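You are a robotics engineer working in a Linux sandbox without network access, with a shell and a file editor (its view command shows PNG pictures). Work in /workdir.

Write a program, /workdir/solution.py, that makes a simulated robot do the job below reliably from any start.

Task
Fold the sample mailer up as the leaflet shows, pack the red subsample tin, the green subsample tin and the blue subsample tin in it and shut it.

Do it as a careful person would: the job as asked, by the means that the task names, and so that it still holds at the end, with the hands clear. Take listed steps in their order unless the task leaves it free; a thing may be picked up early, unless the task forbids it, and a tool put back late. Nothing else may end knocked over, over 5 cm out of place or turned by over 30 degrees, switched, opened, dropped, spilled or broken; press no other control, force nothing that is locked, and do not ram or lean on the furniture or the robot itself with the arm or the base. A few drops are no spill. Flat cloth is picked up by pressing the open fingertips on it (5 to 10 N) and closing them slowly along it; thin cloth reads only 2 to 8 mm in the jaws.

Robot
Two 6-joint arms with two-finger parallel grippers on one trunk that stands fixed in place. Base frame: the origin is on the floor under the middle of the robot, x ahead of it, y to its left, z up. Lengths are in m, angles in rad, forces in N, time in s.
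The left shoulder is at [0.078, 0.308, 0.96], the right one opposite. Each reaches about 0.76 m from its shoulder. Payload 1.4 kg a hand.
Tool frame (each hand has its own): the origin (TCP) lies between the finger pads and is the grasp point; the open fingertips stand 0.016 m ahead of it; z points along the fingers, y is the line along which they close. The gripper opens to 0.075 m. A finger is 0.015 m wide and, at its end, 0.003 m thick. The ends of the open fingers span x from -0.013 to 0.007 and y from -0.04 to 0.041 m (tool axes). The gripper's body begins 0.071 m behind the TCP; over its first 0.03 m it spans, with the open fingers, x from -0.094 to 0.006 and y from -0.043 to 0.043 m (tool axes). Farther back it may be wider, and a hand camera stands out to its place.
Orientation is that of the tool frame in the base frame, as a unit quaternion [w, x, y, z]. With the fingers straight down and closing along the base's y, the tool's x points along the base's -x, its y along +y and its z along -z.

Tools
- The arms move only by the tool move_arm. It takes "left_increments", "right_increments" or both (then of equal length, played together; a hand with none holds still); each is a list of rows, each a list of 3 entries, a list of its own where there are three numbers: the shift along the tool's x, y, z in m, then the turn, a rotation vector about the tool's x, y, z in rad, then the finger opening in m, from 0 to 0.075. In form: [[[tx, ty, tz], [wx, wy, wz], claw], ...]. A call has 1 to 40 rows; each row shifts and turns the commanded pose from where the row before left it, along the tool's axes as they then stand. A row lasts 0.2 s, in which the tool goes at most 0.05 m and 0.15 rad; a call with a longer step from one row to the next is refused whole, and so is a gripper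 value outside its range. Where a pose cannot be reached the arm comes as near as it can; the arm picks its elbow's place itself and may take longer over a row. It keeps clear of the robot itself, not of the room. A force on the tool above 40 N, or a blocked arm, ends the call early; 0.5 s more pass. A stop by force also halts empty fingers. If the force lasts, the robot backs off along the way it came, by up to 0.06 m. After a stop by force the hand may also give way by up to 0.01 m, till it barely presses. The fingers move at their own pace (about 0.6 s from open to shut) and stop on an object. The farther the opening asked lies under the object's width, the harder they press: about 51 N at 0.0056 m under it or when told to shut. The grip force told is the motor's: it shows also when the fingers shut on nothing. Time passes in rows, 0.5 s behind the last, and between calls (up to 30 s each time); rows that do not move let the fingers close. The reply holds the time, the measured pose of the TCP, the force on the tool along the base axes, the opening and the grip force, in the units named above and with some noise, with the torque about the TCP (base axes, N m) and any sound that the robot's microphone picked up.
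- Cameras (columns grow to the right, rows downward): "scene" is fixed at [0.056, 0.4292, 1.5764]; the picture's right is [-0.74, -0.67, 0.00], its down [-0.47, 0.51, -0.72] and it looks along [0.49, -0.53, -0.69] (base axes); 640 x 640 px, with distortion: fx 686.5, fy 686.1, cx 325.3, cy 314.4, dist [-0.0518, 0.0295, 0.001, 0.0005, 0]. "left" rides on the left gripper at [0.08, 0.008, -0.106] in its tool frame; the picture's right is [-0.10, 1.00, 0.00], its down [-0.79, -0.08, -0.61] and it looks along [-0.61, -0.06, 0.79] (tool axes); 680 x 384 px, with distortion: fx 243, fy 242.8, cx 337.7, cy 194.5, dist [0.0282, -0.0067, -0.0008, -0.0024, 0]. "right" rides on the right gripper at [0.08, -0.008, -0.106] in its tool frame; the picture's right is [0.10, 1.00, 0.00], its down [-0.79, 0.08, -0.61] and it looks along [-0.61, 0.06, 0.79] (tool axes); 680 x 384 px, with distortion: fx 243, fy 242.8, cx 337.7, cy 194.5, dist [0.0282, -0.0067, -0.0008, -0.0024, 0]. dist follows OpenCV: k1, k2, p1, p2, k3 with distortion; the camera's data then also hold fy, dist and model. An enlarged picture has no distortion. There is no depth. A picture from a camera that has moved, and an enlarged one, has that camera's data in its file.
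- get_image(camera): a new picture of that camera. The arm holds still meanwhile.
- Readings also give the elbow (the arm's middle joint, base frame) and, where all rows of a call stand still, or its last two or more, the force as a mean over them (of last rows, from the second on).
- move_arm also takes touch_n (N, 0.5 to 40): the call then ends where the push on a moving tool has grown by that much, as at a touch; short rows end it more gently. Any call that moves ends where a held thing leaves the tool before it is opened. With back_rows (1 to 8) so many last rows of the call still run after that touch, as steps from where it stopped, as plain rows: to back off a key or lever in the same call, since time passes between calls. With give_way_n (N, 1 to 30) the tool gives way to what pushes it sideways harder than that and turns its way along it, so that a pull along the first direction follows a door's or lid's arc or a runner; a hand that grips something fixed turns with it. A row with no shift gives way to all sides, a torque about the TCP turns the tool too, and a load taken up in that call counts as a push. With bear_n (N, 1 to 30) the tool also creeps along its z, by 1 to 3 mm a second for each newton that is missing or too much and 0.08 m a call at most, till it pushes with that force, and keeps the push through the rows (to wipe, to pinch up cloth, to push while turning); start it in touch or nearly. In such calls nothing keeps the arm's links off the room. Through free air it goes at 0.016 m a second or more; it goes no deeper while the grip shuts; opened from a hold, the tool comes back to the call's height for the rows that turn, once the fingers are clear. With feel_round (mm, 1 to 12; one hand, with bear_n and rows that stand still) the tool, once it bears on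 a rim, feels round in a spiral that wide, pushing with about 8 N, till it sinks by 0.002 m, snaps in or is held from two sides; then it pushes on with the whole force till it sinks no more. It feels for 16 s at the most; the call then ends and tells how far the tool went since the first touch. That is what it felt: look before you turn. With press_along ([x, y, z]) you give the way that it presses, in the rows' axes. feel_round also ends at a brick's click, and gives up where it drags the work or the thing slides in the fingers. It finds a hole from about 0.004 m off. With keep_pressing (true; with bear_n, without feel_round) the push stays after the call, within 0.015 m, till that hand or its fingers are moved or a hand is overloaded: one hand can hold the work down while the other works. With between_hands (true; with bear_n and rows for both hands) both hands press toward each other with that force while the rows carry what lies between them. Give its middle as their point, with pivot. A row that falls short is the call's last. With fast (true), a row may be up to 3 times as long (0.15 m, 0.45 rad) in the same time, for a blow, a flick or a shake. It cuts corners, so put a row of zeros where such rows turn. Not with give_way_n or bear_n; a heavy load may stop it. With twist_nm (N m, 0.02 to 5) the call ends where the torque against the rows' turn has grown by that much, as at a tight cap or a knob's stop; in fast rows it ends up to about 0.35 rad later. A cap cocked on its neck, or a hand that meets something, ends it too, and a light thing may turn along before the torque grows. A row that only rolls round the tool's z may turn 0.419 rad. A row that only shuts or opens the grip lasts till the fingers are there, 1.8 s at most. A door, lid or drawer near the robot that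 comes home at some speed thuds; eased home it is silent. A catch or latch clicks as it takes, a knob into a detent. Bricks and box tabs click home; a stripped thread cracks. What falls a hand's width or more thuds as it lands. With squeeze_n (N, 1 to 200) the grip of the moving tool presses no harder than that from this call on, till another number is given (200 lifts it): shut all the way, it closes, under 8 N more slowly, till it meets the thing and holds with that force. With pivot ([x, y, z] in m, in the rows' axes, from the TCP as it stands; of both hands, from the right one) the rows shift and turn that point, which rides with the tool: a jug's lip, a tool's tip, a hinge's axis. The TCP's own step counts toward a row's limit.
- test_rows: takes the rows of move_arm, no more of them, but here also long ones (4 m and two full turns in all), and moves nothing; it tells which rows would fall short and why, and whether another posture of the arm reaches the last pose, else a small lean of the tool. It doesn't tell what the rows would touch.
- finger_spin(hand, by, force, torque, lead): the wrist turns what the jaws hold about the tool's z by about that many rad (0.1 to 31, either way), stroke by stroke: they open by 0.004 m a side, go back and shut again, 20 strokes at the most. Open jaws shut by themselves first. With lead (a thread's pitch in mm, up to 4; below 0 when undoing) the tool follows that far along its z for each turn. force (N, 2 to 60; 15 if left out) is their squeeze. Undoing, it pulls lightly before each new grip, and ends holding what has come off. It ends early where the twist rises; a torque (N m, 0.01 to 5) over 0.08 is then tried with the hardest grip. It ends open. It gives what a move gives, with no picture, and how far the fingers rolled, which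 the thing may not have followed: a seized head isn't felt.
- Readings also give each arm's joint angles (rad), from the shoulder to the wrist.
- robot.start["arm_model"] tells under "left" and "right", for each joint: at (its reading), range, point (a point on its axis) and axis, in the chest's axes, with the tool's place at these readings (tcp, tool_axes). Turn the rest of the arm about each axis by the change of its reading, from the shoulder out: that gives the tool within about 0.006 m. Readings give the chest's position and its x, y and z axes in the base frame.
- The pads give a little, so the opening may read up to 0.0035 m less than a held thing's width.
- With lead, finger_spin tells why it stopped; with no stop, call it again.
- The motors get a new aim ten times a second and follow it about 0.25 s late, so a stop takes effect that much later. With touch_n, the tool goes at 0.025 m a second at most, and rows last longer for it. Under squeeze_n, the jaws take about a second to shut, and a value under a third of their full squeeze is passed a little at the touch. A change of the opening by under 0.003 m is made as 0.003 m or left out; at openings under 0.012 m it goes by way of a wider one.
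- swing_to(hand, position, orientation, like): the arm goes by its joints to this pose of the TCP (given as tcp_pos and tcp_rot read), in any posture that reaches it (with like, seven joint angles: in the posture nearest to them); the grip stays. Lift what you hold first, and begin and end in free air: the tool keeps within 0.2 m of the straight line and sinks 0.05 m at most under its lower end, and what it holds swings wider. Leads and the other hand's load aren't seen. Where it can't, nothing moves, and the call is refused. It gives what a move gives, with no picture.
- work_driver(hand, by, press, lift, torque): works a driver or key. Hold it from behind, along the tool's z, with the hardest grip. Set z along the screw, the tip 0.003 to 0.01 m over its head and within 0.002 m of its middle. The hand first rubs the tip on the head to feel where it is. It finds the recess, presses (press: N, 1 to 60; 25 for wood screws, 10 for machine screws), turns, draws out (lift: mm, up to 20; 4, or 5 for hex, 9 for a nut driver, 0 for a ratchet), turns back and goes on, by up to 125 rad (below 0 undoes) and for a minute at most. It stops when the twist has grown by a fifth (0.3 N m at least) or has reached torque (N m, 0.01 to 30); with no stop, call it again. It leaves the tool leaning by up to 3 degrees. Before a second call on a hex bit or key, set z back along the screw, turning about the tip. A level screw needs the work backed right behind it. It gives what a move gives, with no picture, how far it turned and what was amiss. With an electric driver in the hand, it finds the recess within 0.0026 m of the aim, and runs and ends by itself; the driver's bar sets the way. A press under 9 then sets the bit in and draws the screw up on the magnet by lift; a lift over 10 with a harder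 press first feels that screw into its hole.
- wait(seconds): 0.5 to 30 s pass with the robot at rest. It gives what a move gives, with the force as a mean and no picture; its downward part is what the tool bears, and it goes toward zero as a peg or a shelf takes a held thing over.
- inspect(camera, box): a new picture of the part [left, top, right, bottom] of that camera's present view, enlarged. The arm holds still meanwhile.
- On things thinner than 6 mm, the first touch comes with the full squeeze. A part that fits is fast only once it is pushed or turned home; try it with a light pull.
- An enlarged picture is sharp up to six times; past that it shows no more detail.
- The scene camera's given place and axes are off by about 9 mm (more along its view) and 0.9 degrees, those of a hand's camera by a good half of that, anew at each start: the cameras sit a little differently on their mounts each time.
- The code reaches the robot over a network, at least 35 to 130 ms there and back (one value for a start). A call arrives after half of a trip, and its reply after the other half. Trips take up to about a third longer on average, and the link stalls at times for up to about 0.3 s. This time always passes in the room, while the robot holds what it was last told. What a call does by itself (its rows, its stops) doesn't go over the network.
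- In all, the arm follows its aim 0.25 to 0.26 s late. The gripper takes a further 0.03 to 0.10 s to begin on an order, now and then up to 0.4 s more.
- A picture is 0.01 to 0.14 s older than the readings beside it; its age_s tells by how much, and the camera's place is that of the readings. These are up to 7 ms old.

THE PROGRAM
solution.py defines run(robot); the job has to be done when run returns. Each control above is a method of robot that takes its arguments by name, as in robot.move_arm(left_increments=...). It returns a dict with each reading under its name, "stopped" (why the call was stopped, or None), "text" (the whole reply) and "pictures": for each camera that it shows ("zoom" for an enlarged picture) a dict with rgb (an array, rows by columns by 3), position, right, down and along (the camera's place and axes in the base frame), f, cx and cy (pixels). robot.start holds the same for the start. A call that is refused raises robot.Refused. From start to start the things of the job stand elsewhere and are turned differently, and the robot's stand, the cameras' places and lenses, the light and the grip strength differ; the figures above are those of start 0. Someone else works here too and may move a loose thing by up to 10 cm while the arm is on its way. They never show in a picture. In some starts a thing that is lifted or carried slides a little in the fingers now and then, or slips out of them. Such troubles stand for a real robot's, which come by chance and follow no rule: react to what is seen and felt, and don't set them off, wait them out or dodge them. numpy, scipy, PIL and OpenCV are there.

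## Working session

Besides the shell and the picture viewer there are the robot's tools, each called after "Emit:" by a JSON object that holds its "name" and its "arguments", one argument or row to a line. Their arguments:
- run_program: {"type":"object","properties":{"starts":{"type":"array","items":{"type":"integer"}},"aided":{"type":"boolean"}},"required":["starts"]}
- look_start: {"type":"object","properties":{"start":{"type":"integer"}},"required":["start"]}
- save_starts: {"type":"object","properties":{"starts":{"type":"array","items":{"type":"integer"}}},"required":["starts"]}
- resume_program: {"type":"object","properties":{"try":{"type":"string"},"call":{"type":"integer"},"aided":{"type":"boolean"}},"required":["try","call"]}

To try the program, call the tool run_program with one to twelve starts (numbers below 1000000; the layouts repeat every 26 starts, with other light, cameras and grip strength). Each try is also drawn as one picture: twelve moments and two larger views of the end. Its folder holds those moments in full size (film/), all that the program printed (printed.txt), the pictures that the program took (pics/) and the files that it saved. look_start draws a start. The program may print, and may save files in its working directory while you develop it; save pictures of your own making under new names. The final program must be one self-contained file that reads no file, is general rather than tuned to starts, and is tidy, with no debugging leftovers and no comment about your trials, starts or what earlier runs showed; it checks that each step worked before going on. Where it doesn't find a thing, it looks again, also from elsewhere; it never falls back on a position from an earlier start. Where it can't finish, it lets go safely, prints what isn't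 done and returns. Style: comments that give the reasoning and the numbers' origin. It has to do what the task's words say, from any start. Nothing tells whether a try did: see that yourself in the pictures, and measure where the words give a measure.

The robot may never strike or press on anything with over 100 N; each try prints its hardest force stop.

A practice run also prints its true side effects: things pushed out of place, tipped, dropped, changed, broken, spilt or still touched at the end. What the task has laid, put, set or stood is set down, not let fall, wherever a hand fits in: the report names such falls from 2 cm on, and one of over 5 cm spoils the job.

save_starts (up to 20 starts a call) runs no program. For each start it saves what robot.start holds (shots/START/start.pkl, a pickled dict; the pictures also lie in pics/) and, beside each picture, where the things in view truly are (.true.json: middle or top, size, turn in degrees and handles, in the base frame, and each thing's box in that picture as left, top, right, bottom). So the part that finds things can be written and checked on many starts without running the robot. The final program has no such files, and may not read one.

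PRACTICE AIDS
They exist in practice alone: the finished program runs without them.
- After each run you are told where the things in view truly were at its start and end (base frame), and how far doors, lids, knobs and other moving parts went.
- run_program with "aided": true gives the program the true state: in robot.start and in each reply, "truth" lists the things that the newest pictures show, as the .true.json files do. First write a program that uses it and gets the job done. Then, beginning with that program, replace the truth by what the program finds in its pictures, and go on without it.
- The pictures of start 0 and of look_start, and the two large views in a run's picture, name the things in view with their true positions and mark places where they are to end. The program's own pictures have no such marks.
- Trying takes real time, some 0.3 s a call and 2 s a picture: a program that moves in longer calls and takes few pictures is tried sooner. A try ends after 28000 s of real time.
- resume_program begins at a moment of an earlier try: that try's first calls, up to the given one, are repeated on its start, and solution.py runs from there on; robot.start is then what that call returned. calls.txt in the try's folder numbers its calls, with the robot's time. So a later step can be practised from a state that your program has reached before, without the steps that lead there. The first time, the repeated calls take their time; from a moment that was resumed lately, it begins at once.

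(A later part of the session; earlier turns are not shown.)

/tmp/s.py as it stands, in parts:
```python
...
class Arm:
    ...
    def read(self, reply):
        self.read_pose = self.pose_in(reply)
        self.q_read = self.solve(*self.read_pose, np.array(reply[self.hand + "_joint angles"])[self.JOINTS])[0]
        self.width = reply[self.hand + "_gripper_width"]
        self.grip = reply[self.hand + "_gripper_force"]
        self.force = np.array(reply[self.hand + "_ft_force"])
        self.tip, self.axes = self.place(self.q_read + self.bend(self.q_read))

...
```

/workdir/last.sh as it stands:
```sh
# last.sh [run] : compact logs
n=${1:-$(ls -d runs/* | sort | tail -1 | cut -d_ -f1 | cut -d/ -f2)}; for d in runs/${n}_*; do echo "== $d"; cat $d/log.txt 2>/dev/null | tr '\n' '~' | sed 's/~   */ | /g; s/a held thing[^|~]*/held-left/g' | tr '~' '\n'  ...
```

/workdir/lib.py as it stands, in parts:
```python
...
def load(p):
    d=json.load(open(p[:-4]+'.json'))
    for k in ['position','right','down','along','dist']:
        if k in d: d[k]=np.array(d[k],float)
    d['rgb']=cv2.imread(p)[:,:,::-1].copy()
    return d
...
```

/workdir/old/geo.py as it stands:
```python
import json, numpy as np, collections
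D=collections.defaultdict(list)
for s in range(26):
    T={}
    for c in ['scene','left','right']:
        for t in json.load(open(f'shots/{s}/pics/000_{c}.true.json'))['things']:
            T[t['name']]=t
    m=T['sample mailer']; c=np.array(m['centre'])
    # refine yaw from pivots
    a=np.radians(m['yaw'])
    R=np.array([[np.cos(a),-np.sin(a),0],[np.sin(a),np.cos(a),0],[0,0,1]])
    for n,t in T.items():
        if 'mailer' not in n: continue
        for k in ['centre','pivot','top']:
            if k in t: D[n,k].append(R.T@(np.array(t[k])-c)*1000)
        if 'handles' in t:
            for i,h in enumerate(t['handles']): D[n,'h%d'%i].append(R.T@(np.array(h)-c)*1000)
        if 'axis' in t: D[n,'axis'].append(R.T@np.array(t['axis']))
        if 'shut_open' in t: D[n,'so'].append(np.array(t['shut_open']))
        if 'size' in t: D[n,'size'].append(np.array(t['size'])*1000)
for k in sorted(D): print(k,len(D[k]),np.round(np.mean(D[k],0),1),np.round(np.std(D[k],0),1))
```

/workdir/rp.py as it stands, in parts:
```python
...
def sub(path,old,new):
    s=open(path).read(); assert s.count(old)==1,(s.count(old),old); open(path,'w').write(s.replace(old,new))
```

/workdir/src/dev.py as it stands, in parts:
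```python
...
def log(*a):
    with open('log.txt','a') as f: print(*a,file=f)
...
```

```bash
cd /workdir && cat runs/123_start{52,53,56,61,65}/log.txt | awk '/^[0-9]/{w=$0; sub(/^[0-9]+ /,"",w)} /ag0/{match($0,/ag0\.[0-9]+/); print substr($0,RSTART,RLENGTH), w}' | sort | head -12; cat runs/123_start56/log.txt | sed -n 14,200p | tr '\n' '~' | sed 's/~   */ | /g; s/a held thing[^|~]*/held-left/g; s/  */ /g' | tr '~' '\n' | cut -c1-220 | head -34; cat src/c_mailer.py
```

```text
ag0.77 press the lid shut
ag0.77 press the lid shut
ag0.78 press the lid shut
ag0.78 roll the right inner wall down till it clicks
ag0.79 press the lid shut
ag0.80 press the lid shut
ag0.80 put the tuck flap inside the front wall
ag0.80 put the tuck flap inside the front wall
ag0.80 put the tuck flap inside the front wall
 no blue 90 0.82 | tins(4) b[-2 1]
90 slide the blank within reach | 97 M9,-5,3 | 104 M1,-0,0 
104 calibrate the arms | cal [ 7. -2.] -0.5 16 / 16 miss 1.0 | no green 140 0.67 | no blue 142 0.83 | tins(6) r[2 0] g[ 0 -1] b[ 0 -1]
142 crease the left side flap | 154 M2,0,0 liw=11 
154 crease the right side flap | 166 M3,0,0 riw=10 
166 crease the front wall | 178 M3,-1,0 fw=6 
178 crease the back wall | 216 M10,-6,4 fw=16 bw=7 fw!8 
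216 crease the back wall | 258 M9,-5,5 fw=8 bw=34 
258 raise the front wall | 276 M9,-3,6 fw=51 
276 raise the back wall | 283 M10,-3,5 | 301 M10,-10,5 bw=135 l=5 rlw=-18 | 315 M6,7,-1 bw=92 rbe=-36 rlw=-9 lbe=-39 
315 fold the right back ear in | 327 M-6,9,1 fw=86 l=-0 | 341 M-5,8,1 rbe=58 
341 fold the right back ear in | 352 M-5,9,0 bw=83 rbe=84 
352 fold the right front ear in | 366 M-5,10,0 rfe=83 
366 fold the left back ear in | 372 M-2,23,-3 fw=51 | 384 M7,-1,-0 fw=88 | 397 M7,-1,-0 bw=93 lbe=56 
397 fold the left back ear in | 408 M7,-1,0 bw=82 lbe=83 
408 fold the left front ear in | 422 M7,-1,0 lfe=81 
422 raise the left side wall | 441 M7,-1,0 low=48 lwt=3 liw=14 
441 roll the left inner wall down till it clicks | 466 M7,1,0 low=89 lwt=85 liw=58 lbe!89 | SOUND 475 click | 480 M8,-0,0 bw=89 lfe=90 lbe=90 low=90 lwt=84 liw=96 
480 raise the right side wall | 486 M4,-1,1 | 497 M-3,-1,0 fw=86 | 514 M-3,0,1 row=48 rwt=3 riw=13 
514 roll the right inner wall down till it clicks | 531 M-3,1,1 row=87 rwt=81 riw=52 rwt!91 rfe!89 riw!42 ag0.78 | STOP 535 row 1 (right hand): the held thing left the t | SOUND 538 click | 543 M-3,-0,1 rfe=90 rbe=90 row
543 open the lid wide | 553 M-1,1,1 l=-19 
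553 pack the red tin | 559 M-2,1,1 | 570 M-0,1,1 | 579 M-2,1,1 | tins(3) r[-5 3]
582 pack the green tin | 593 M-0,0,1 | 602 M-2,0,1 | tins(3) g[-3 5]
605 pack the blue tin | 616 M-3,1,1 | 625 M-1,0,1 | no blue 628 0.84 | tins(3) b[-1 5]
628 crease the right wing | 639 M-8,-2,1 fw=88 | 652 M-9,-2,1 l=-16 rlw=55 
652 fold the right wing in | 664 M-9,-0,1 l=-16 rlw=96 
664 crease the left wing | 670 M-9,-1,0 tf=-5 | 682 M8,-5,1 fw=90 | 695 M9,-4,-0 l=-11 llw=56 
695 fold the left wing in | 707 M9,-3,-0 l=-12 llw=96 
707 fold the tuck flap | 719 M10,-3,-1 l=-13 tf=54 
719 crease the lid | 725 M11,-1,-1 | 741 M11,-1,-1 l=37 tf=57 
741 put the tuck flap inside the front wall | 762 M10,-8,1 l=72 tf=105 ag0.80 
762 press the lid shut | 772 M10,-8,1 l=91 tf=76 ag0.77 
772 put the tuck flap inside the front wall | FAR 773 right hand out of reach, approached as far as the arm can row 21 (row 21: the arm would meet the robot's body; short by 0.017 m and 0.07 rad) | TROUBLE 773 an arm fel
784 put the tuck flap inside the front wall | FAR 785 right hand out of reach, approached as far as the arm can row 16 (row 16: the arm would meet the robot's body; short by 0.009 m and 0.035 rad) | TROUBLE 785 an arm fe


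# ---------------------------------------------------------------- the mailer

def mirrored(half):
    return half + [(-u, v) for u, v in reversed(half)]


EAR = [(90, 54.5), (132.5, 54.5), (136.7, 58.5), (136.7, 91.5), (112.5, 105.7), (90, 107.3)]

# The blank as measured flat (mm): u runs along the front wall, v toward the lid.
# Each panel: its parent, the way it extends from its crease, the crease's place that way, its outline.
PANELS = {
    "base": (None, (0, 0), 0, mirrored([(93.2, -51.5), (93.2, 51.5)])),
    "front": ("base", (0, -1), 51.5, mirrored([(90, -109.3), (90, -51.5)])),
    "back": ("base", (0, 1), 51.5, mirrored([(90, 51.5), (90, 109.4)])),
    "lid": ("back", (0, 1), 109.4, mirrored([(81.7, 109.4), (81.7, 209.2)])),
    "tuck": ("lid", (0, 1), 209.2, mirrored([(76.7, 209.2), (76.7, 238), (73.8, 249), (65.7, 257), (55, 260)])),
}
for _hand, _side in (("right", 1), ("left", -1)):
    for _name, _parent, _crease, _outline in (
            ("front ear", "front", 90, [(u, -v) for u, v in reversed(EAR)]),
            ("back ear", "back", 90, EAR),
            ("outer", "base", 93.2, [(93.2, -51.5), (101, -52.7), (151.3, -52.7), (151.3, 52.7), (101, 52.7), (93.2, 51.5)]),
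            ("top", f"{_hand} outer", 151.3, [(151.3, -48.5), (158, -48.3), (158, 48.3), (151.3, 48.5)]),
            ("inner", f"{_hand} top", 158, [(158, -48.3), (213.7, -46), (213.7, 46), (158, 48.3)]),
            ("wing", "lid", 81.7, [(81.7, 111.5), (92, 114), (106.4, 123.6), (115.4, 132.1), (130.2, 154.2),
                                   (130.2, 185.7), (81.7, 202)])):
        PANELS[f"{_hand} {_name}"] = (_parent, (_side, 0), _crease, [(_side * u, v) for u, v in _outline[::_side]])


MIDDLE = np.array([0, 48, 0])       # the flat blank turns in the least room about this point (mm)


def within(outline, points, margin=0.0):
    """Which points (mm) lie in a convex, anticlockwise outline, at least margin from its edge."""
    corners = np.array(outline, float)
    along = unit(np.roll(corners, -1, 0) - corners)
    offset = points[..., None, :2] - corners
    return (along[:, 0] * offset[..., 1] - along[:, 1] * offset[..., 0]).min(-1) > margin


class Mailer:
    """The mailer's pose on the table and the angle of each crease (degrees, 0 is flat)."""

    def __init__(self, centre, yaw, angles=()):
        self.centre, self.yaw = np.array(centre, float), yaw
        self.angles = {**dict.fromkeys(PANELS, 0.0), **dict(angles)}
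        self.axes = rot("z", yaw)
        self.frames = {}

    def folded(self, angles):
        return Mailer(self.centre, self.yaw, {**self.angles, **angles})

    def placed(self, other):
        """The same folds where the other one stands."""
        return Mailer(other.centre, other.yaw, self.angles)

    def toward(self, other, share):
        """Part of the way to another pose, turning about the flat blank's middle."""
        yaw = self.yaw + share * wrap(other.yaw - self.yaw)
        middle = self.at(*MIDDLE) + share * (other.at(*MIDDLE) - self.at(*MIDDLE))
        return Mailer(middle - rot("z", yaw) @ MIDDLE / 1000, yaw, self.angles)

    def corners(self):
        return np.array([self.on(name, *corner) for name in PANELS for corner in PANELS[name][3]])

    def rolled(self, hand):
        """The angle through which a side's inner wall has gone in all."""
        return sum(self.angles[f"{hand} {part}"] for part in ("outer", "top", "inner"))

    def at(self, u, v, z):
        """A point given in mm from the middle of the base, z from the table."""
        return self.centre + self.axes @ [u, v, z] / 1000

    def frame(self, name):
        """Axes and origin that take a panel's flat coordinates to where it now is."""
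        if name not in self.frames:
            parent, way, crease, _ = PANELS[name]
            if parent is None:
                self.frames[name] = self.axes, self.centre + UP * CARD / 2
            else:
                axes, origin = self.frame(parent)
                way = np.array([*way, 0.0])
                fold = rot(np.cross(way, UP), self.angles[name])
                self.frames[name] = axes @ fold, origin + axes @ (way - fold @ way) * crease / 1000
        return self.frames[name]

    def on(self, name, u, v, z=0.0):
        """A point of a panel; z (mm) counts from the card's middle toward the box's inside."""
        axes, origin = self.frame(name)
        return origin + axes @ [u, v, z] / 1000

    def flat(self, name, points):
        """Points in a panel's flat coordinates (mm)."""
        axes, origin = self.frame(name)
        return (points - origin) @ axes * 1000

    def normal(self, name):
        """The way in which a panel folds further."""
        return self.frame(name)[0][:, 2]

    def hand(self, spin=0, lean_u=0, lean_v=0):
        """Tool axes. Unspun, the camera is toward the front wall and the jaws close along u;
        spun by 90 it is toward +u. The hand's body then leans toward +u and toward +v."""
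        return self.axes @ rot("x", -lean_v) @ rot("y", lean_u) @ rot("z", spin + 90) @ DOWN


def finger_edges(opening=0.0, length=50):
    """Points on the outer edges of both fingers, from the point between the tips, in tool axes (m)."""
    back = np.arange(0, length + 1, 1.0)
    thick = np.interp(back, (0, 20, 40, 55), (2.5, 7, 12.5, 22)) + opening * 500
    wide = np.interp(back, (0, 40, 60), (-6, -40, -94))
    return np.concatenate([np.c_[x + 0 * back, side * thick, -back] for x in (6, wide) for side in (1, -1)]) / 1000


def touching(mailer, name, u, v, axes, force=0.0, drag=(0, 0), also=()):
    """The aim at which shut fingers, their tip behind (u, v), just bear on a panel's outer face."""
    frame = mailer.frame(name)[0]
    tip = mailer.on(name, u, v)
    points = mailer.flat(name, tip + finger_edges() @ axes.T)
    over = np.any([within(PANELS[panel][3], points) for panel in (name, *also)], 0)
    return Aim(tip - frame[:, 2] * (points[over, 2].max() / 1000 + CARD / 2), axes, 0.0, frame @ [*drag, force])
```

```bash
cd /workdir && cat src/d_see.py
```

```text
# ---------------------------------------------------------------- seeing the folds

def outline_samples(spacing=8.0):
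    """Points along both faces' edges of all panels: panel, place (mm), direction, and whether on its crease."""
    rows = []
    for number, (name, (parent, way, crease, outline)) in enumerate(PANELS.items()):
        children = [(way, crease) for mother, way, crease, _ in PANELS.values() if mother == name]
        for a, b in zip(np.array(outline), np.roll(outline, -1, 0)):
            count, middle = max(1, round(np.linalg.norm(b - a) / spacing)), (a + b) / 2
            if not any(abs(middle @ way - crease) < 0.5 for way, crease in children):
                creased = parent is not None and abs(middle @ way - crease) < 0.5
                rows += [(number, [*(a + (b - a) * (k + 0.5) / count), face], [*(b - a) / count, 0], creased)
                         for k in range(count) for face in (1.4, -1.4)]
    return [np.array(column) for column in zip(*rows)]


EDGE_PANEL, EDGE_PLACE, EDGE_ALONG, EDGE_CREASED = outline_samples()
# Every outline is given ten corners, by splitting its last side, so that all are worked on at once.
OUTLINES = np.array([[(*corner, 0) for corner in [*outline, *np.linspace(outline[-1], outline[0], 12 - len(outline))[1:-1]]]
                     for *_, outline in PANELS.values()]) / 1000


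class Shape:
    """The mailer's panels and edges in the base frame."""

    def __init__(self, mailer):
        axes, origins = (np.array(column) for column in zip(*map(mailer.frame, PANELS)))
        self.corners = OUTLINES @ axes.transpose(0, 2, 1) + origins[:, None]
        self.normals = axes[:, :, 2]
        self.points = np.einsum("nij,nj->ni", axes[EDGE_PANEL], EDGE_PLACE / 1000) + origins[EDGE_PANEL]
        self.along = np.einsum("nij,nj->ni", axes[EDGE_PANEL], EDGE_ALONG / 1000)
        # A crease shows as an edge only once it is bent, and less surely than a cut.
        bent = np.abs([mailer.angles[name] for name in PANELS])[EDGE_PANEL]
        self.weights = np.where(EDGE_CREASED, np.clip((bent - 15) / 30, 0, 0.7), 1)

    def across(self, eye, rays):
        """Per panel, which rays from the eye pass through it; and how far each panel's plane is from the eye."""
        corners = self.corners - eye
        heights = (corners[:, 0] * self.normals).sum(1)
        sides = np.cross(corners, np.roll(corners, -1, 1)) * np.sign(heights)[:, None, None]
        return (sides.transpose(1, 0, 2).astype(np.float32) @ rays.T.astype(np.float32)).min(0) > 0, heights


def hand_hulls(arm, own):
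    """Convex point sets that hold a hand's fingers and body, and for the other hand its wrist and camera."""
    def box(*spans):
        return np.array(list(itertools.product(*spans))) / 1000

    half = arm.width * 500
    parts = [np.concatenate([box((8, wide), (side * (half - 2), side * (half + thick)), (back,)) for back, wide, thick in pair])
             for side in (1, -1) for pair in (((3, -8, 4), (-40, -42, 15)), ((-40, -42, 15), (-62, -96, 29)))]
    parts.append(box((12, -96), (-50, 50), (-68, -110)))
    if not own:
        parts += [box((-38, 38), (-38, 38), (-100, -280)), box((0, 108), (-24, 24), (-112, -155))]
    return [arm.tip + part @ arm.axes.T for part in parts]


def tints(rgb):
    """Redness and, as its imaginary part, yellowness: log ratios of the channels, which shade leaves nearly alone."""
    return -np.diff(np.log(rgb + 2), axis=-1) @ np.array([1, 1j], np.complex64)


def grid(xs, ys, z=0.0):
    """Points over the table, z above it."""
    return np.stack(np.broadcast_arrays(np.array(xs)[:, None], np.array(ys), TABLE + z), -1)


def table_tint(views):
    """How a camera renders the grey table: the commonest tint near neutral in the table's middle."""
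    colours = []
    for view in views:
        pixels, shown = view.project(grid(np.arange(0.42, 0.62, 0.01), np.arange(-0.45, 0.4, 0.01)))
        colours.append(view.sample(pixels)[shown])
    colours = np.concatenate(colours)
    tint, grey = tints(colours[(colours.min(1) > 65) & (colours.max(1) < 235)]), 0.03 + 0.1j
    for window in (0.2, 0.15, 0.1, 0.07):
        grey = np.append(tint[np.abs(tint - grey) < window], grey).mean()
    return np.complex64(grey)


class Evidence:
    """What a picture says of where there is card and where edges run."""

    def __init__(self, view, free, grey):
        self.view, self.free, rgb = view, free, view.colours()
        smooth = cv2.GaussianBlur(rgb, (0, 0), 1.6)
        self.tint, self.bright = tints(rgb) - grey, rgb.max(2)
        tint, bright = tints(smooth) - grey, smooth[..., 1]
        # By this measure card is 0.09 to 0.2 browner than the table; floor and walls 0.04, the table's rim 0.3.
        brown = tint.real - 0.3 * tint.imag
        exposed = np.clip(np.minimum(bright - 12, 252 - smooth[..., 0]) / 25, 0, 1)
        self.card = np.clip(np.minimum(brown - 0.055, 0.24 - brown) / 0.025, -1, 1) * exposed * self.free
        row, column = np.nonzero(self.card[3::7, 3::7])
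        self.rays, self.ray_card = view.rays(7 * np.c_[column, row] + 3), self.card[3::7, 3::7][row, column]
        # Slopes of brightness and of redness, as shares of the steepest slope nearby.
        slopes = np.dstack([cv2.Sobel(image, cv2.CV_32F, *order, scale=1 / 8) for image in (
            np.log(cv2.GaussianBlur(rgb.mean(2), (0, 0), 0.8) + 10), 2 * tint.real * bright / (bright + 25))
            for order in ((1, 0), (0, 1))])
        steep = np.linalg.norm(slopes, axis=2)
        self.slopes = slopes / (cv2.dilate(steep, np.ones((7, 7))) + 0.012 + 2 * np.median(steep))[..., None]

    def at(self, points, *images):
        """Whether points show, clear of the hands, and the images' values there (else 0)."""
        pixels, shown = self.view.project(points)
        column, row = np.moveaxis((pixels + 0.5) * shown[..., None], -1, 0).astype(int)
        shown &= self.free[row, column] > 0
        return [shown] + [image[row, column] * shown for image in images]

    def edges(self, shape, eye, offsets):
        """The edge points that the picture shows, with their normals in it and their weights; and
        for offsets along the normals, how many pixels those are and how clear an edge runs there."""
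        pixels, shown = self.view.project(shape.points, eye)
        index = np.flatnonzero(shown & (shape.weights > 0))
        index = index[self.free[tuple(pixels[index, ::-1].astype(int).T)] > 0]
        rays = shape.points[index] - eye
        through, heights = shape.across(eye, rays)
        index = index[~(through & ((shape.normals @ rays.T - heights[:, None]) * np.sign(heights)[:, None] > 0.0005)).any(0)]
        points, pixels = shape.points[index], pixels[index].astype(np.float32)
        along = (10 * (self.view.project(points + 0.1 * shape.along[index], eye)[0] - pixels)).astype(np.float32)
        length = np.linalg.norm(along, axis=1) + 1e-3
        normal = np.c_[along[:, 1], -along[:, 0]] / length[:, None]
        # What is near the camera shows a millimetre's error as more pixels.
        shifts = np.outer(offsets, np.maximum(1, self.view.picture["f"] / 1500 / np.linalg.norm(points - eye, axis=1))).astype(np.float32)
        where = pixels + shifts[..., None] * normal
        slopes = cv2.remap(self.slopes, where[..., 0], where[..., 1], cv2.INTER_LINEAR) if len(index) else where[..., [0] * 4]
        clear = np.hypot((slopes[..., :2] * normal).sum(2), (slopes[..., 2:] * normal).sum(2))
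        # Edges that fall on the same line of the picture share their weight.
        crowd = 1
        for way in (along / length[:, None] ** 2, normal / (shifts[-1] + 1.5)[:, None]):
            crowd = crowd * np.maximum(0, 1 - np.abs(pixels @ way.T - (pixels * way).sum(1)))
        weights = shape.weights[index] * np.minimum(length / 8, 1) / crowd.sum(1)
        return index, normal, weights, shifts, clear * (1 - 0.3 * (offsets / offsets[-1])[:, None] ** 2)

    def score(self, shape, eye, reach):
        _, _, weights, _, clear = self.edges(shape, eye, np.linspace(-reach, reach, 5))
        return 0.15 * self.ray_card @ shape.across(eye, self.rays)[0].any(0) + 2.2 * weights @ (clear.max(0) - 0.35)


# Turning a panel while the next one out keeps its bearing.
COUPLES = [("back", "lid"), ("lid", "tuck")] + [(f"{hand} {a}", f"{hand} {b}") for hand in HANDS
                                               for a, b in (("outer", "top"), ("outer", "inner"), ("top", "inner"))]


class Fit:
    """The search for the pose and angles that explain the pictures best.

    It works on x, the departure from a guess: u and v (mm), yaw and the creases
    (degrees), and how far each camera truly lies from where it is reckoned (mm).
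    """

    def __init__(self, evidence, guess, expected, fixed):
        self.evidence, self.guess = evidence, guess
        self.names = [name for name in PANELS if name != "base" and name not in fixed]
        self.worked = [name for name in self.names if name in expected]
        # A crease that was left alone has seldom moved by more than a few degrees.
        self.spread = np.r_[15, 15, 6, [12 if name in expected else 4 for name in self.names], [1.5] * 3 * len(evidence)]
        self.weight = np.r_[2, 2, 2, [1.5 if name in expected else 3 for name in self.names], [4] * 3 * len(evidence)]
        self.unit = dict(zip(["u", "v", "yaw", *self.names], np.eye(len(self.spread))))
        self.x, self.reach, self.top = 0 * self.spread, None, None

    def mailer(self, x):
        angles = {name: self.guess.angles[name] + change for name, change in zip(self.names, x[3:])}
        return Mailer(self.guess.at(x[0], x[1], 0), self.guess.yaw + x[2], {**self.guess.angles, **angles})

    def eyes(self, x):
        return [evidence.view.place + slip / 1000 for evidence, slip in zip(self.evidence, x[len(self.unit):].reshape(-1, 3))]

    def score(self, x):
        shape = Shape(self.mailer(x))
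        return (sum(evidence.score(shape, eye, self.reach) for evidence, eye in zip(self.evidence, self.eyes(x)))
                - self.weight @ np.log1p((x / self.spread) ** 2) - 3000 * max(0, TABLE - 0.001 - shape.corners[..., 2].min()))

    def within(self, reach):
        """Go on with edges counting within so many pixels."""
        self.reach = reach
        self.top = self.score(self.x)

    def consider(self, xs):
        scores = [self.score(x) for x in xs]
        better = max(scores) > self.top
        if better:
            self.top, self.x = max(scores), xs[int(np.argmax(scores))]
        return better

    def climb(self, *sizes):
        """Shift and turn the whole mailer in steps of so many mm, for as long as that helps.
        It is also shifted under its upright lid, whose middle is 130 and 90 mm from these creases."""
        ways = [self.unit["u"], self.unit["v"], self.unit["yaw"] / 2] + [
            self.unit["v"] + math.degrees(1 / lever) * self.unit[name]
            for name, lever in (("back", 130), ("lid", 90)) if name in self.worked]
        for size in sizes:
            steps = size * np.array(ways)
            while self.consider(self.x + np.r_[steps, -steps]):
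                pass

    def scan(self, names, span):
        """Try each of these creases over a span of degrees. Returns whether one has moved far."""
        before = self.x
        for change in [self.unit[name] for name in names] + [self.unit[a] - self.unit[b] for a, b in COUPLES if {a, b} <= set(names)]:
            self.consider(self.x + np.outer(np.arange(-span, span + 1, 4), change))
        return np.abs(self.x - before).max() > 6

    def drawn(self, x, reach):
        """One least-squares step that draws the edge points to the clearest edges near them."""
        shape = Shape(self.mailer(x))
        motion = np.array([Shape(self.mailer(x + 0.1 * unit)).points - shape.points for unit in self.unit.values()]) * 10
        stiffness = self.weight / (self.spread ** 2 + x ** 2)
        normal, right_side = np.diag(stiffness), -stiffness * x
        for number, (evidence, eye) in enumerate(zip(self.evidence, self.eyes(x))):
            index, across, weights, shifts, clear = evidence.edges(shape, eye, np.linspace(-reach, reach, 13))
            points = shape.points[index] + np.r_[np.zeros((1, 3)), np.eye(3) * 1e-4][:, None]
            pixels = evidence.view.project(points, eye)[0]
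            gain = ((pixels[1:] - pixels[0]) * across).sum(2) * 1e4      # pixels along the normal per m
            slopes = np.zeros((len(x), len(index)))
            slopes[:len(motion)] = np.einsum("knj,jn->kn", motion[:, index], gain)
            slopes[len(motion) + 3 * number:][:3] = -gain / 1000
            weights = weights * np.maximum(clear.max(0) - 0.3, 0) / shifts[-1] ** 2 * 3
            normal += slopes * weights @ slopes.T
            right_side += slopes @ (weights * shifts[clear.argmax(0), np.arange(len(index))])
        return x + np.linalg.solve(normal, right_side)

    def refine(self, *reaches):
        steps = [self.x]
        for reach in reaches:
            steps.append(self.drawn(steps[-1], reach))
        self.consider(steps[2:])

    def run(self):
        self.within(5)
        self.scan(self.worked, 60)
        self.climb(12, 6)
        self.scan(self.worked, 60)
        self.climb(6, 3)
        self.within(3)
        self.refine(8, 8, 6, 6, 4, 4)
        for _ in range(2):
            moved = self.scan(self.names, 48) | self.scan(self.worked, 108)
            self.refine(5, 4, 4, 3, 3)
            if not moved:
                break
        self.within(1.5)
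        self.refine(3, 3, 2, 2, 2)
        return self

    def agreement(self):
        """The share of the fitted edges that lie on edges in the pictures."""
        shape, offsets = Shape(self.mailer(self.x)), np.linspace(-2, 2, 5)
        edges = [evidence.edges(shape, eye, offsets) for evidence, eye in zip(self.evidence, self.eyes(self.x))]
        return sum(weights @ (clear.max(0) > 0.35) for _, _, weights, _, clear in edges) / (3 + sum(edge[2].sum() for edge in edges))


def find_flat(evidence, near, reach, swing):
    """Where the flat blank covers most card, within reach (m) and swing (degrees) of a pose.

    The cameras need not be calibrated: each may see it 20 mm from where the others do.
    """
    step, half, count = 0.005, 56, round(reach / 0.005)
    offsets = np.arange(-half - count, half + count + 1) * step
    table = grid(*(near.at(*MIDDLE)[:2, None] + offsets))
    maps = [each.at(table, each.card)[1].astype(np.float32) for each in evidence]
    best = -np.inf, None, None
    for yaw in near.yaw + np.arange(-swing, swing + 1, 3):
        blank = np.zeros((2 * half + 1,) * 2, np.float32)
        for corners in (OUTLINES - MIDDLE / 1000) @ rot("z", yaw).T:
            cv2.fillConvexPoly(blank, np.round(corners[:, 1::-1] / step + half).astype(np.int32), 1)
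        covers = [cv2.matchTemplate(each, blank, cv2.TM_CCORR) for each in maps]
        cover = sum(0.2 * each + 0.8 * cv2.dilate(each, np.ones((9, 9))) for each in covers)
        best = max(best, (cover.max(), wrap(yaw), np.unravel_index(cover.argmax(), cover.shape)))
    cover, yaw, (row, column) = best
    if cover < 0.25 * blank.sum():
        return None
    return Mailer(table[row + half, column + half] - rot("z", yaw) @ MIDDLE / 1000, yaw)


# ---------------------------------------------------------------- seeing the table and the tins

def front_edge(evidence):
    """The x of the table's front edge before the robot, found by its wooden rim, which is 10 mm wide."""
    xs, ys, counts = np.arange(0.19, 0.45, 0.002), np.arange(-0.4, 0.35, 0.01), 0
    lines = np.array([grid(xs, ys) + np.outer(slant * (ys + 0.05), [1, 0, 0]) for slant in np.arange(-0.08, 0.081, 0.01)])
    for each in evidence:
        shown, tint, bright = each.at(lines, each.tint, each.bright)
        counts += ((tint.real > 0.3)[:, :-4] & (shown & (np.abs(tint) < 0.15) & (bright > 50))[:, 4:]).sum(2)
    counts = np.array([np.convolve(row, [1, 2, 3, 2, 1], "same") for row in counts])
    if counts.max() < 200:
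        raise Trouble("the table's edge is not seen")
    return xs[counts.max(0).argmax() + 2] - 0.01
class TableMap:
    """The table as the first pictures showed it, leaving out what the blank and the tins then covered."""

    def __init__(self, evidence, blank, tins):
        points = grid(np.arange(0.2, 0.8, 0.005), np.arange(-0.62, 0.47, 0.005))
        flat = blank.flat("base", points)
        covered = np.any([within(outline, flat, -9) for *_, outline in PANELS.values()]
                         + [np.linalg.norm(points - tin, axis=-1) < 0.045 for tin in tins], 0)
        self.points = points[~covered]
        self.layers = [each.at(self.points, each.tint, each.bright) for each in evidence]

    def bare(self, spot, radius):
        """Whether some picture shows nothing but plain table round a spot."""
        near = np.linalg.norm(self.points - spot, axis=1) <= radius
        return not near.any() or any(
            shown[near].all() and np.abs(tint[near]).max() < 0.13 and bright[near].min() > max(50, 0.72 * bright[near].max())
            for shown, tint, bright in self.layers)
# A tin is 42 mm wide and 19 high. Its lid has this tint against the table, round a white label 30 mm wide.
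TIN_TOP = 0.019
LID_TINTS = {"red": 0.87 + 0.2j, "green": -0.43 + 0.48j, "blue": -0.31 - 0.5j}
COLOURS = tuple(LID_TINTS)


def lid_mask(evidence, colour):
    share = evidence.tint / LID_TINTS[colour]
    return (share.real > 0.38) & (np.abs(share.imag) < 0.45 * share.real) & (evidence.bright > 30) & (evidence.free > 0)


def tin_guesses(evidence, colour):
    """The places on the table where a picture has a patch of a lid's colour and about its size, likeliest first."""
    view, guesses = evidence.view, []
    mask = cv2.morphologyEx(lid_mask(evidence, colour).astype(np.uint8), cv2.MORPH_CLOSE, np.ones((3, 3)))
    for outline in cv2.findContours(mask, cv2.RETR_EXTERNAL, cv2.CHAIN_APPROX_NONE)[0]:
        middle, sides, _ = cv2.minAreaRect(outline)
        ray = view.rays(np.array([middle]))[0]
        depth = (TABLE + 0.015 - view.place[2]) / min(ray[2], -1e-3)
        x, y, _ = view.place + depth * ray
        length, width = np.array([max(sides), min(sides)]) * depth / view.picture["f"]
        if 0.2 < x < 0.9 and -0.7 < y < 0.6 and 0.02 < length < 0.085 and width > 0.006:
            guesses.append((abs(length - 0.046), x, y))
    return [np.array([x, y, TABLE]) for _, x, y in sorted(guesses)]


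def round_tin(point):
    return grid(point[0] + np.array([-0.05, 0.05]), point[1] + np.array([-0.05, 0.05]), TIN_TOP)


def tin_near(evidence, colour, guess):
    """Where within 35 mm of a guess a coloured ring lies round a plain label, and how plainly (up to 1)."""
    steps = np.arange(-56, 57) / 1000
    shown, lid = evidence.at(grid(guess[0] + steps, guess[1] + steps, TIN_TOP), lid_mask(evidence, colour))
    radius = np.hypot(*np.mgrid[-21:22, -21:22])

    def share(image, region):
        return cv2.matchTemplate(image.astype(np.float32), (region / region.sum()).astype(np.float32), cv2.TM_CCORR)

    ring, label = (radius > 15.5) & (radius < 21), radius < 14.5
    plain = (share(lid, ring) - 1.5 * share(lid, label)) / np.maximum(share(shown, ring), 0.7)
    best = np.unravel_index(plain.argmax(), plain.shape)
    return np.r_[guess[:2] + (np.array(best) - 35) / 1000, TABLE], plain.max()
```

```bash
cd /workdir && for s in 121_start36 121_start42 123_start52; do grep -n -B3 -A7 -E "slipped|not in the fingers" runs/$s/log.txt | sed 's/^[0-9]*[-:]//' | tr '\n' '|' | sed 's/  */ /g' | cut -c1-1500; echo; echo; done; grep -l "draw " runs/*/log.txt | tr '\n' ' '; grep -h -A2 "draw " runs/1[01]*/log.txt runs/12[0-2]*/log.txt | head -20
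```

```text
 edge 0.278 near 0 blank [ 0.45 -0.15] -7|36 put the red tin aside| STOP 47 row 5 (left hand): the held thing left the to| TROUBLE 47 a tin slipped out of the fingers put_aside/carry| 53 M111,44,89 |53 put the red tin aside| no red 55| tins(4) r[11 39]| tins(4) r[ 0 -3]|76 put the green tin aside| tins(4) g[11 -4]|-| 523 M-4,-2,1 | 534 M-2,-2,1 | STOP 535 row 8 (left hand): the held thing left the to| TROUBLE 535 a tin slipped out of the fingers pack/carry| 541 M-4,-2,1 |541 pack the red tin| no red 545| tins(4) r[ 14 -82]| 558 M-4,-2,1 | 567 M-4,-2,1 | tins(3) r[-1 -4]|570 pack the green tin| TROUBLE 579 the green tin is not in the fingers pack/pick_tin| 585 M-4,-2,1 |585 pack the green tin| 596 M-2,-2,1 | STOP 597 row 14 (left hand): the held thing left the t| TROUBLE 597 a tin slipped out of the fingers pack/carry| 603 M-4,-2,1 |603 pack the green tin| no green 607| tins(4) g[-195 -4]| no green 614| tins(4) g[-53 16]| 627 M-3,-1,1 |


 tins(4) r[-4 -2]|49 put the green tin aside| STOP 58 row 7 (right hand): the held thing left the t| TROUBLE 58 a tin slipped out of the fingers put_aside/carry| 64 M188,54,-99 |64 put the green tin aside| no green 68| tins(4) g[ -5 -102]| tins(4) g[-15 8]|89 put the blue tin aside| STOP 98 row 1 (right hand): the held thing left the t| TROUBLE 98 the blue tin is not in the fingers put_aside/pick_tin| 104 M187,54,-99 |104 put the blue tin aside| no blue 125| tins(5) b[-1 1]|126 slide the blank within reach| 133 M-28,13,-98 | 140 M-38,-32,-39 |


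 486 M-1,-2,-0 | 497 M-0,-3,-0 | STOP 498 row 1 (left hand): the held thing left the to| TROUBLE 498 a tin slipped out of the fingers 0.0079 0.0199 pack/carry| 504 M-1,-3,-0 |504 pack the red tin| 519 M1,-3,-0 | 528 M-1,-3,-0 | tins(3) r[ 0 -2]|531 pack the green tin| 541 M1,-2,-0 |


runs/116_start17/log.txt runs/123_start69/log.txt    draw red
   no red 48
   no red 49
--
   draw red
  STOP 55 row 10 (left hand): force at 40 N (the readin
  TROUBLE 55 stopped in row 10 (left hand): the force on t put_aside/pick_tin/draw_in/draw_in/_logged/move/send
--
   draw red
   no red 71
   no red 72
```

```bash
cd /workdir && python3 - <<'E'
import re,glob
for d in sorted(glob.glob('runs/12[13]_start*')):
    try: L=re.sub(r'\n +',' | ',open(d+'/log.txt').read()).split('\n')
    except: continue
    o=[]
    for l in L:
        if ' pack the' in l and 'TROUBLE' not in l:
            m=re.findall(r'tins\(\d+\) (\w)\[ *(-?\d+) +(-?\d+)\]',l); o.append(' '.join(m[-1]))
    print(d[5:],o)
E
python3 - <<'E'
import pickle,numpy as np,glob
for d in sorted(glob.glob('/workdir/runs/123_start*')):
  o=[]
  M=pickle.load(open(d+'/moves.pkl','rb'))
  for m in M:
    if m['by']==['pack','carry'] and m['kw'].get('step')==0.012: o.append(m['h'][0]+str(np.round(m['tip']*1000).astype(int)))
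  print(d[-7:],o)
E
```

```text
121_start26 []
121_start27 ['r -3 14', 'g -6 5', 'b -1 5']
121_start30 []
121_start35 ['r -5 -4', 'g -4 7', 'b -4 0']
121_start36 ['r -1 -4', 'g -1 -9', 'b 0 5']
121_start39 []
121_start42 ['r -1 -8', 'g 0 -2', 'b 5 10']
121_start46 ['r -2 12', 'g -6 6', 'b 1 4']
123_start52 ['r 0 -2', 'g 2 1', 'b -2 -2']
123_start53 ['r -4 12', 'g -3 3', 'b 0 10']
123_start56 ['r -5 3', 'g -3 5', 'b -1 5']
123_start61 ['r -5 -4', 'g -4 -7', 'b 0 3']
123_start65 ['r -4 3', 'g -3 8', 'b -1 -2']
123_start69 []
start52 ['l[-2  0  1]', 'l[-2  1  0]', 'r[-1 -2 -2]']
start53 ['l[-7  6  0]', 'l[-5  5 -2]', 'r[-1  2  0]']
start56 ['l[-7  6  1]', 'l[-5  5 -6]', 'r[-1 -2 -4]']
start61 ['l[-6  2 -5]', 'l[-4  2  0]', 'r[-1  1  2]']
start65 ['l[-7  6  0]', 'l[-8  5  6]', 'r[-1  0  1]']
start69 []
```

```bash
cd /workdir && python3 - <<'E'
import re,glob
for d in sorted(glob.glob('runs/12[13]_start*')):
    try: L=re.sub(r'\n +',' | ',open(d+'/log.txt').read()).split('\n')
    except: continue
    o=[]
    for l in L:
        if 'raise the back' in l or 'stand the back' in l or 'crease the back' in l: o.append(l.split()[1][:2]+':'+','.join(re.findall(r'bw=(\d+)',l)))
        elif 'ear in' in l or 'side wall' in l:
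            m=re.findall(r'bw=(\d+)',l)
            if m:o.append(','.join(m))
    print(d[5:],*o)
E
cat rp.py; cat mock.py | head -70
```

```text
121_start26 cr:29 ra:
121_start27 cr:28 ra:135,80 85 77 89 78 st:88
121_start30 cr:2 cr:31 ra:135,81 68 75 69 st: st: st:74 st: UP:
121_start35 cr:30 ra:135,93 82 93 79 st:88
121_start36 cr:28 ra:136,93 82 91 78 st:89
121_start39 cr:2 cr:2 cr:10 cr:2,11 UP:
121_start42 cr:29 ra:136,91 85 76 89 78 st:88
121_start46 cr:31 ra:135,89 84 77 87 78 st:89
123_start52 cr:34 ra:136,94 80 85,93 82
123_start53 cr:32 ra:135,95 83 93 82
123_start56 cr:7 cr:34 ra:135,92 83 93 82
123_start61 cr:31 ra:135,93 82 93 83
123_start65 cr:33 ra:135,94 83 93 80 st:86
123_start69
import re
def rep(path,name,new):
    s=open(path).read(); a=s.index('def '+name+'('); m=re.search(r'\n(?=\S)',s[a:]); b=a+m.end() if m else len(s)
    open(path,'w').write(s[:a]+new.strip('\n')+'\n'+s[b:])
def sub(path,old,new):
    s=open(path).read(); assert s.count(old)==1,(s.count(old),old); open(path,'w').write(s.replace(old,new))
"""python3 mock.py starts [opts]: v verbose, c clearances, f full calibration aims, x=..,y=..,w=.. home"""
import sys,pickle,json,os,copy,traceback
src=open('solution.py').read(); geo=open('geo.py').read(); os.makedirs('/tmp/mock',exist_ok=True); os.chdir('/tmp/mock'); G={}; exec(compile(src,'solution.py','exec'),G); exec(geo,G)
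import numpy as np
from scipy.spatial.transform import Rotation as Rot
from scipy.spatial import cKDTree
opt=dict((a.split('=')+[1])[:2] for a in sys.argv[2:])
G['log']=lambda *a:None
class Mock:
    class Refused(Exception): pass
    def __init__(s,n):
        s.start=pickle.load(open(f'/workdir/shots/{n}/start.pkl','rb')); s.verbose='v' in opt; s.full='f' in opt
        s.start['truth']=json.load(open(f'/workdir/shots/{n}/pics/000_scene.true.json'))['things']; s.start['pictures']['zoom']=s.start['pictures']['left']
        s.K={h:G['Arm'](s.start,h) for h in ('left','right')}; s.q={h:s.K[h].zero.copy() for h in s.K}; s.qc=copy.deepcopy(s.q)
        s.cmd={h:(np.array(s.start[h+'_tcp_pos']),s.K[h].read_pose[1]) for h in s.K}; s.rep=dict(s.start); s.n=0; s.t=0; s.rows=0
    def move_arm(s,**kw):
        s.n+=1; s.rep=dict(s.rep); name=[f.name for f in traceback.extract_stack()]
        for h in s.K:
            rows=kw.get(h+'_increments')
            if not rows: continue
            p,R=s.cmd[h]
            for t,w,g in rows:
                assert np.linalg.norm(t)<=0.05 and np.linalg.norm(w)<=0.15
                p=p+R@t; R=R@Rot.from_rotvec(w).as_matrix()
            s.q[h]=job.arms[h].q.copy()
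            s.cmd[h]=(p,R); a,A=s.K[h].chain(s.q[h])[:2]
            s.rep[h+'_tcp_pos']=a.tolist(); s.rep[h+'_tcp_rot']=Rot.from_matrix(A).as_quat()[[3,0,1,2]].tolist(); s.rep[h+'_gripper_width']=0.041 if ('pick_tin' in name or 'carry' in name) and g==0 else g
            s.rep[h+'_joint angles']=np.insert(s.q[h],2,0).tolist(); n=len(rows)
        s.rep['heard']='click' if any(f.f_code.co_name=='latch' and f.f_locals.get('lean')==24 for f,_ in traceback.walk_stack(None)) else None
        s.t+=n*0.2+0.6; s.rep['time']=s.t; s.rows+=n
        return s.rep
    def noisy(s,j,g,expected):
        if 'n' not in opt or j.stage<2: return g
        r=np.random.default_rng([int(opt['n']),s.n,j.layout]); h=j.flat_home if j.stage<4 else j.home; k=1 if j.holder else 1.6
        if j.stage<4 and j.holder and not expected: return g
        a={n:g.angles[n]+r.uniform(-5,5) for n in expected if not any(n.startswith(x) and 'wing' not in n for x in j.latched)}
        if j.stage in(4,5) and 'back' not in expected: a['back']=r.uniform(68,92)
        if j.stage in(9,) and 'lid' not in expected: a['lid']=r.uniform(-24,-12)
        return G['Mailer'](h.at(*(k*r.uniform(-11,11,2)),0),h.yaw+k*r.uniform(-1,1)*(7 if j.stage<4 else 3),{**g.angles,**a})
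    def wait(s,seconds): s.t+=seconds; return s.rep
    def inspect(s,camera,box): return dict(pictures={'zoom':s.start['pictures'][camera]},truth=s.start['truth'])
    def get_image(s,camera): return dict(pictures={camera:s.start['pictures'][camera]},truth=s.start['truth'])
found={}; LOW=[]; last={}
def note(key,val,txt):
    if key not in found or val<found[key][0]: found[key]=(val,txt)
_cf=G['Arm'].command_for; _fold=G['Mailer'].folded; _init=G['Aim'].__init__
def command_for(arm,aim):
    r=_cf(arm,aim); st=[f.name for f in traceback.extract_stack()]; fn=[n for n in st[st.index('attempt')+2:] if n not in('move','_logged','command_for','<lambda>','<dictcomp>')] if 'attempt' in st else ['?']
    where=st[st.index('attempt')+2][:10]+'>'+'/'.join(fn[-2:])+':'+arm.hand[0]
    if arm.leant>1: note((where,'lean'),-arm.leant,f'{arm.leant:.0f}')
    if 'c' in opt and job.mailer is not None:
        C=G['arm_cloud'](arm,arm.q+arm.bend(arm.q),aim.opening); al=np.concatenate(list(C.values())); last[arm.hand]=al[::2]
        if al[:,1].max()>0.42: note((where,'ymax'),-al[:,1].max(),f'{al[:,1].max():.3f}')
        sh=np.linalg.norm(np.maximum(0,np.c_[al[:,0]-0.165,al[:,2]-0.855,0.78-al[:,2]]),axis=1).min()*1000
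        if sh<20: note((where,'shelf'),sh,f'{sh:.0f}')
        if job.stage>=2 and job.stage!=9: LOW.append(job.home.flat('base',al[al[:,2]<0.74+0.026]))
        if len(last)==2:
            d=cKDTree(last['left']).query(last['right'],distance_upper_bound=0.04)[0].min()*1000
            if d<30: note((where,'LR'),d,f'{d:.0f}')
        if 'pack' in st and 'travel' not in fn:
            for n in G['PANELS']:
                d=G['pdist'](job.mailer,n,al)
                if d<10 and n!='base': note((where,n),d,f'{d:.0f}')
        if 'travel' in fn:
            m=TRUE.get('m') or job.mailer
            for n in G['PANELS']:
                d=G['pdist'](m,n,al)
                if d<10: note((where,n),d,f'{d:.0f}')
            z=(al[:,2].min()-0.74)*1000
            if z<26: note((where,'table'),z,f'{z:.0f}')
```

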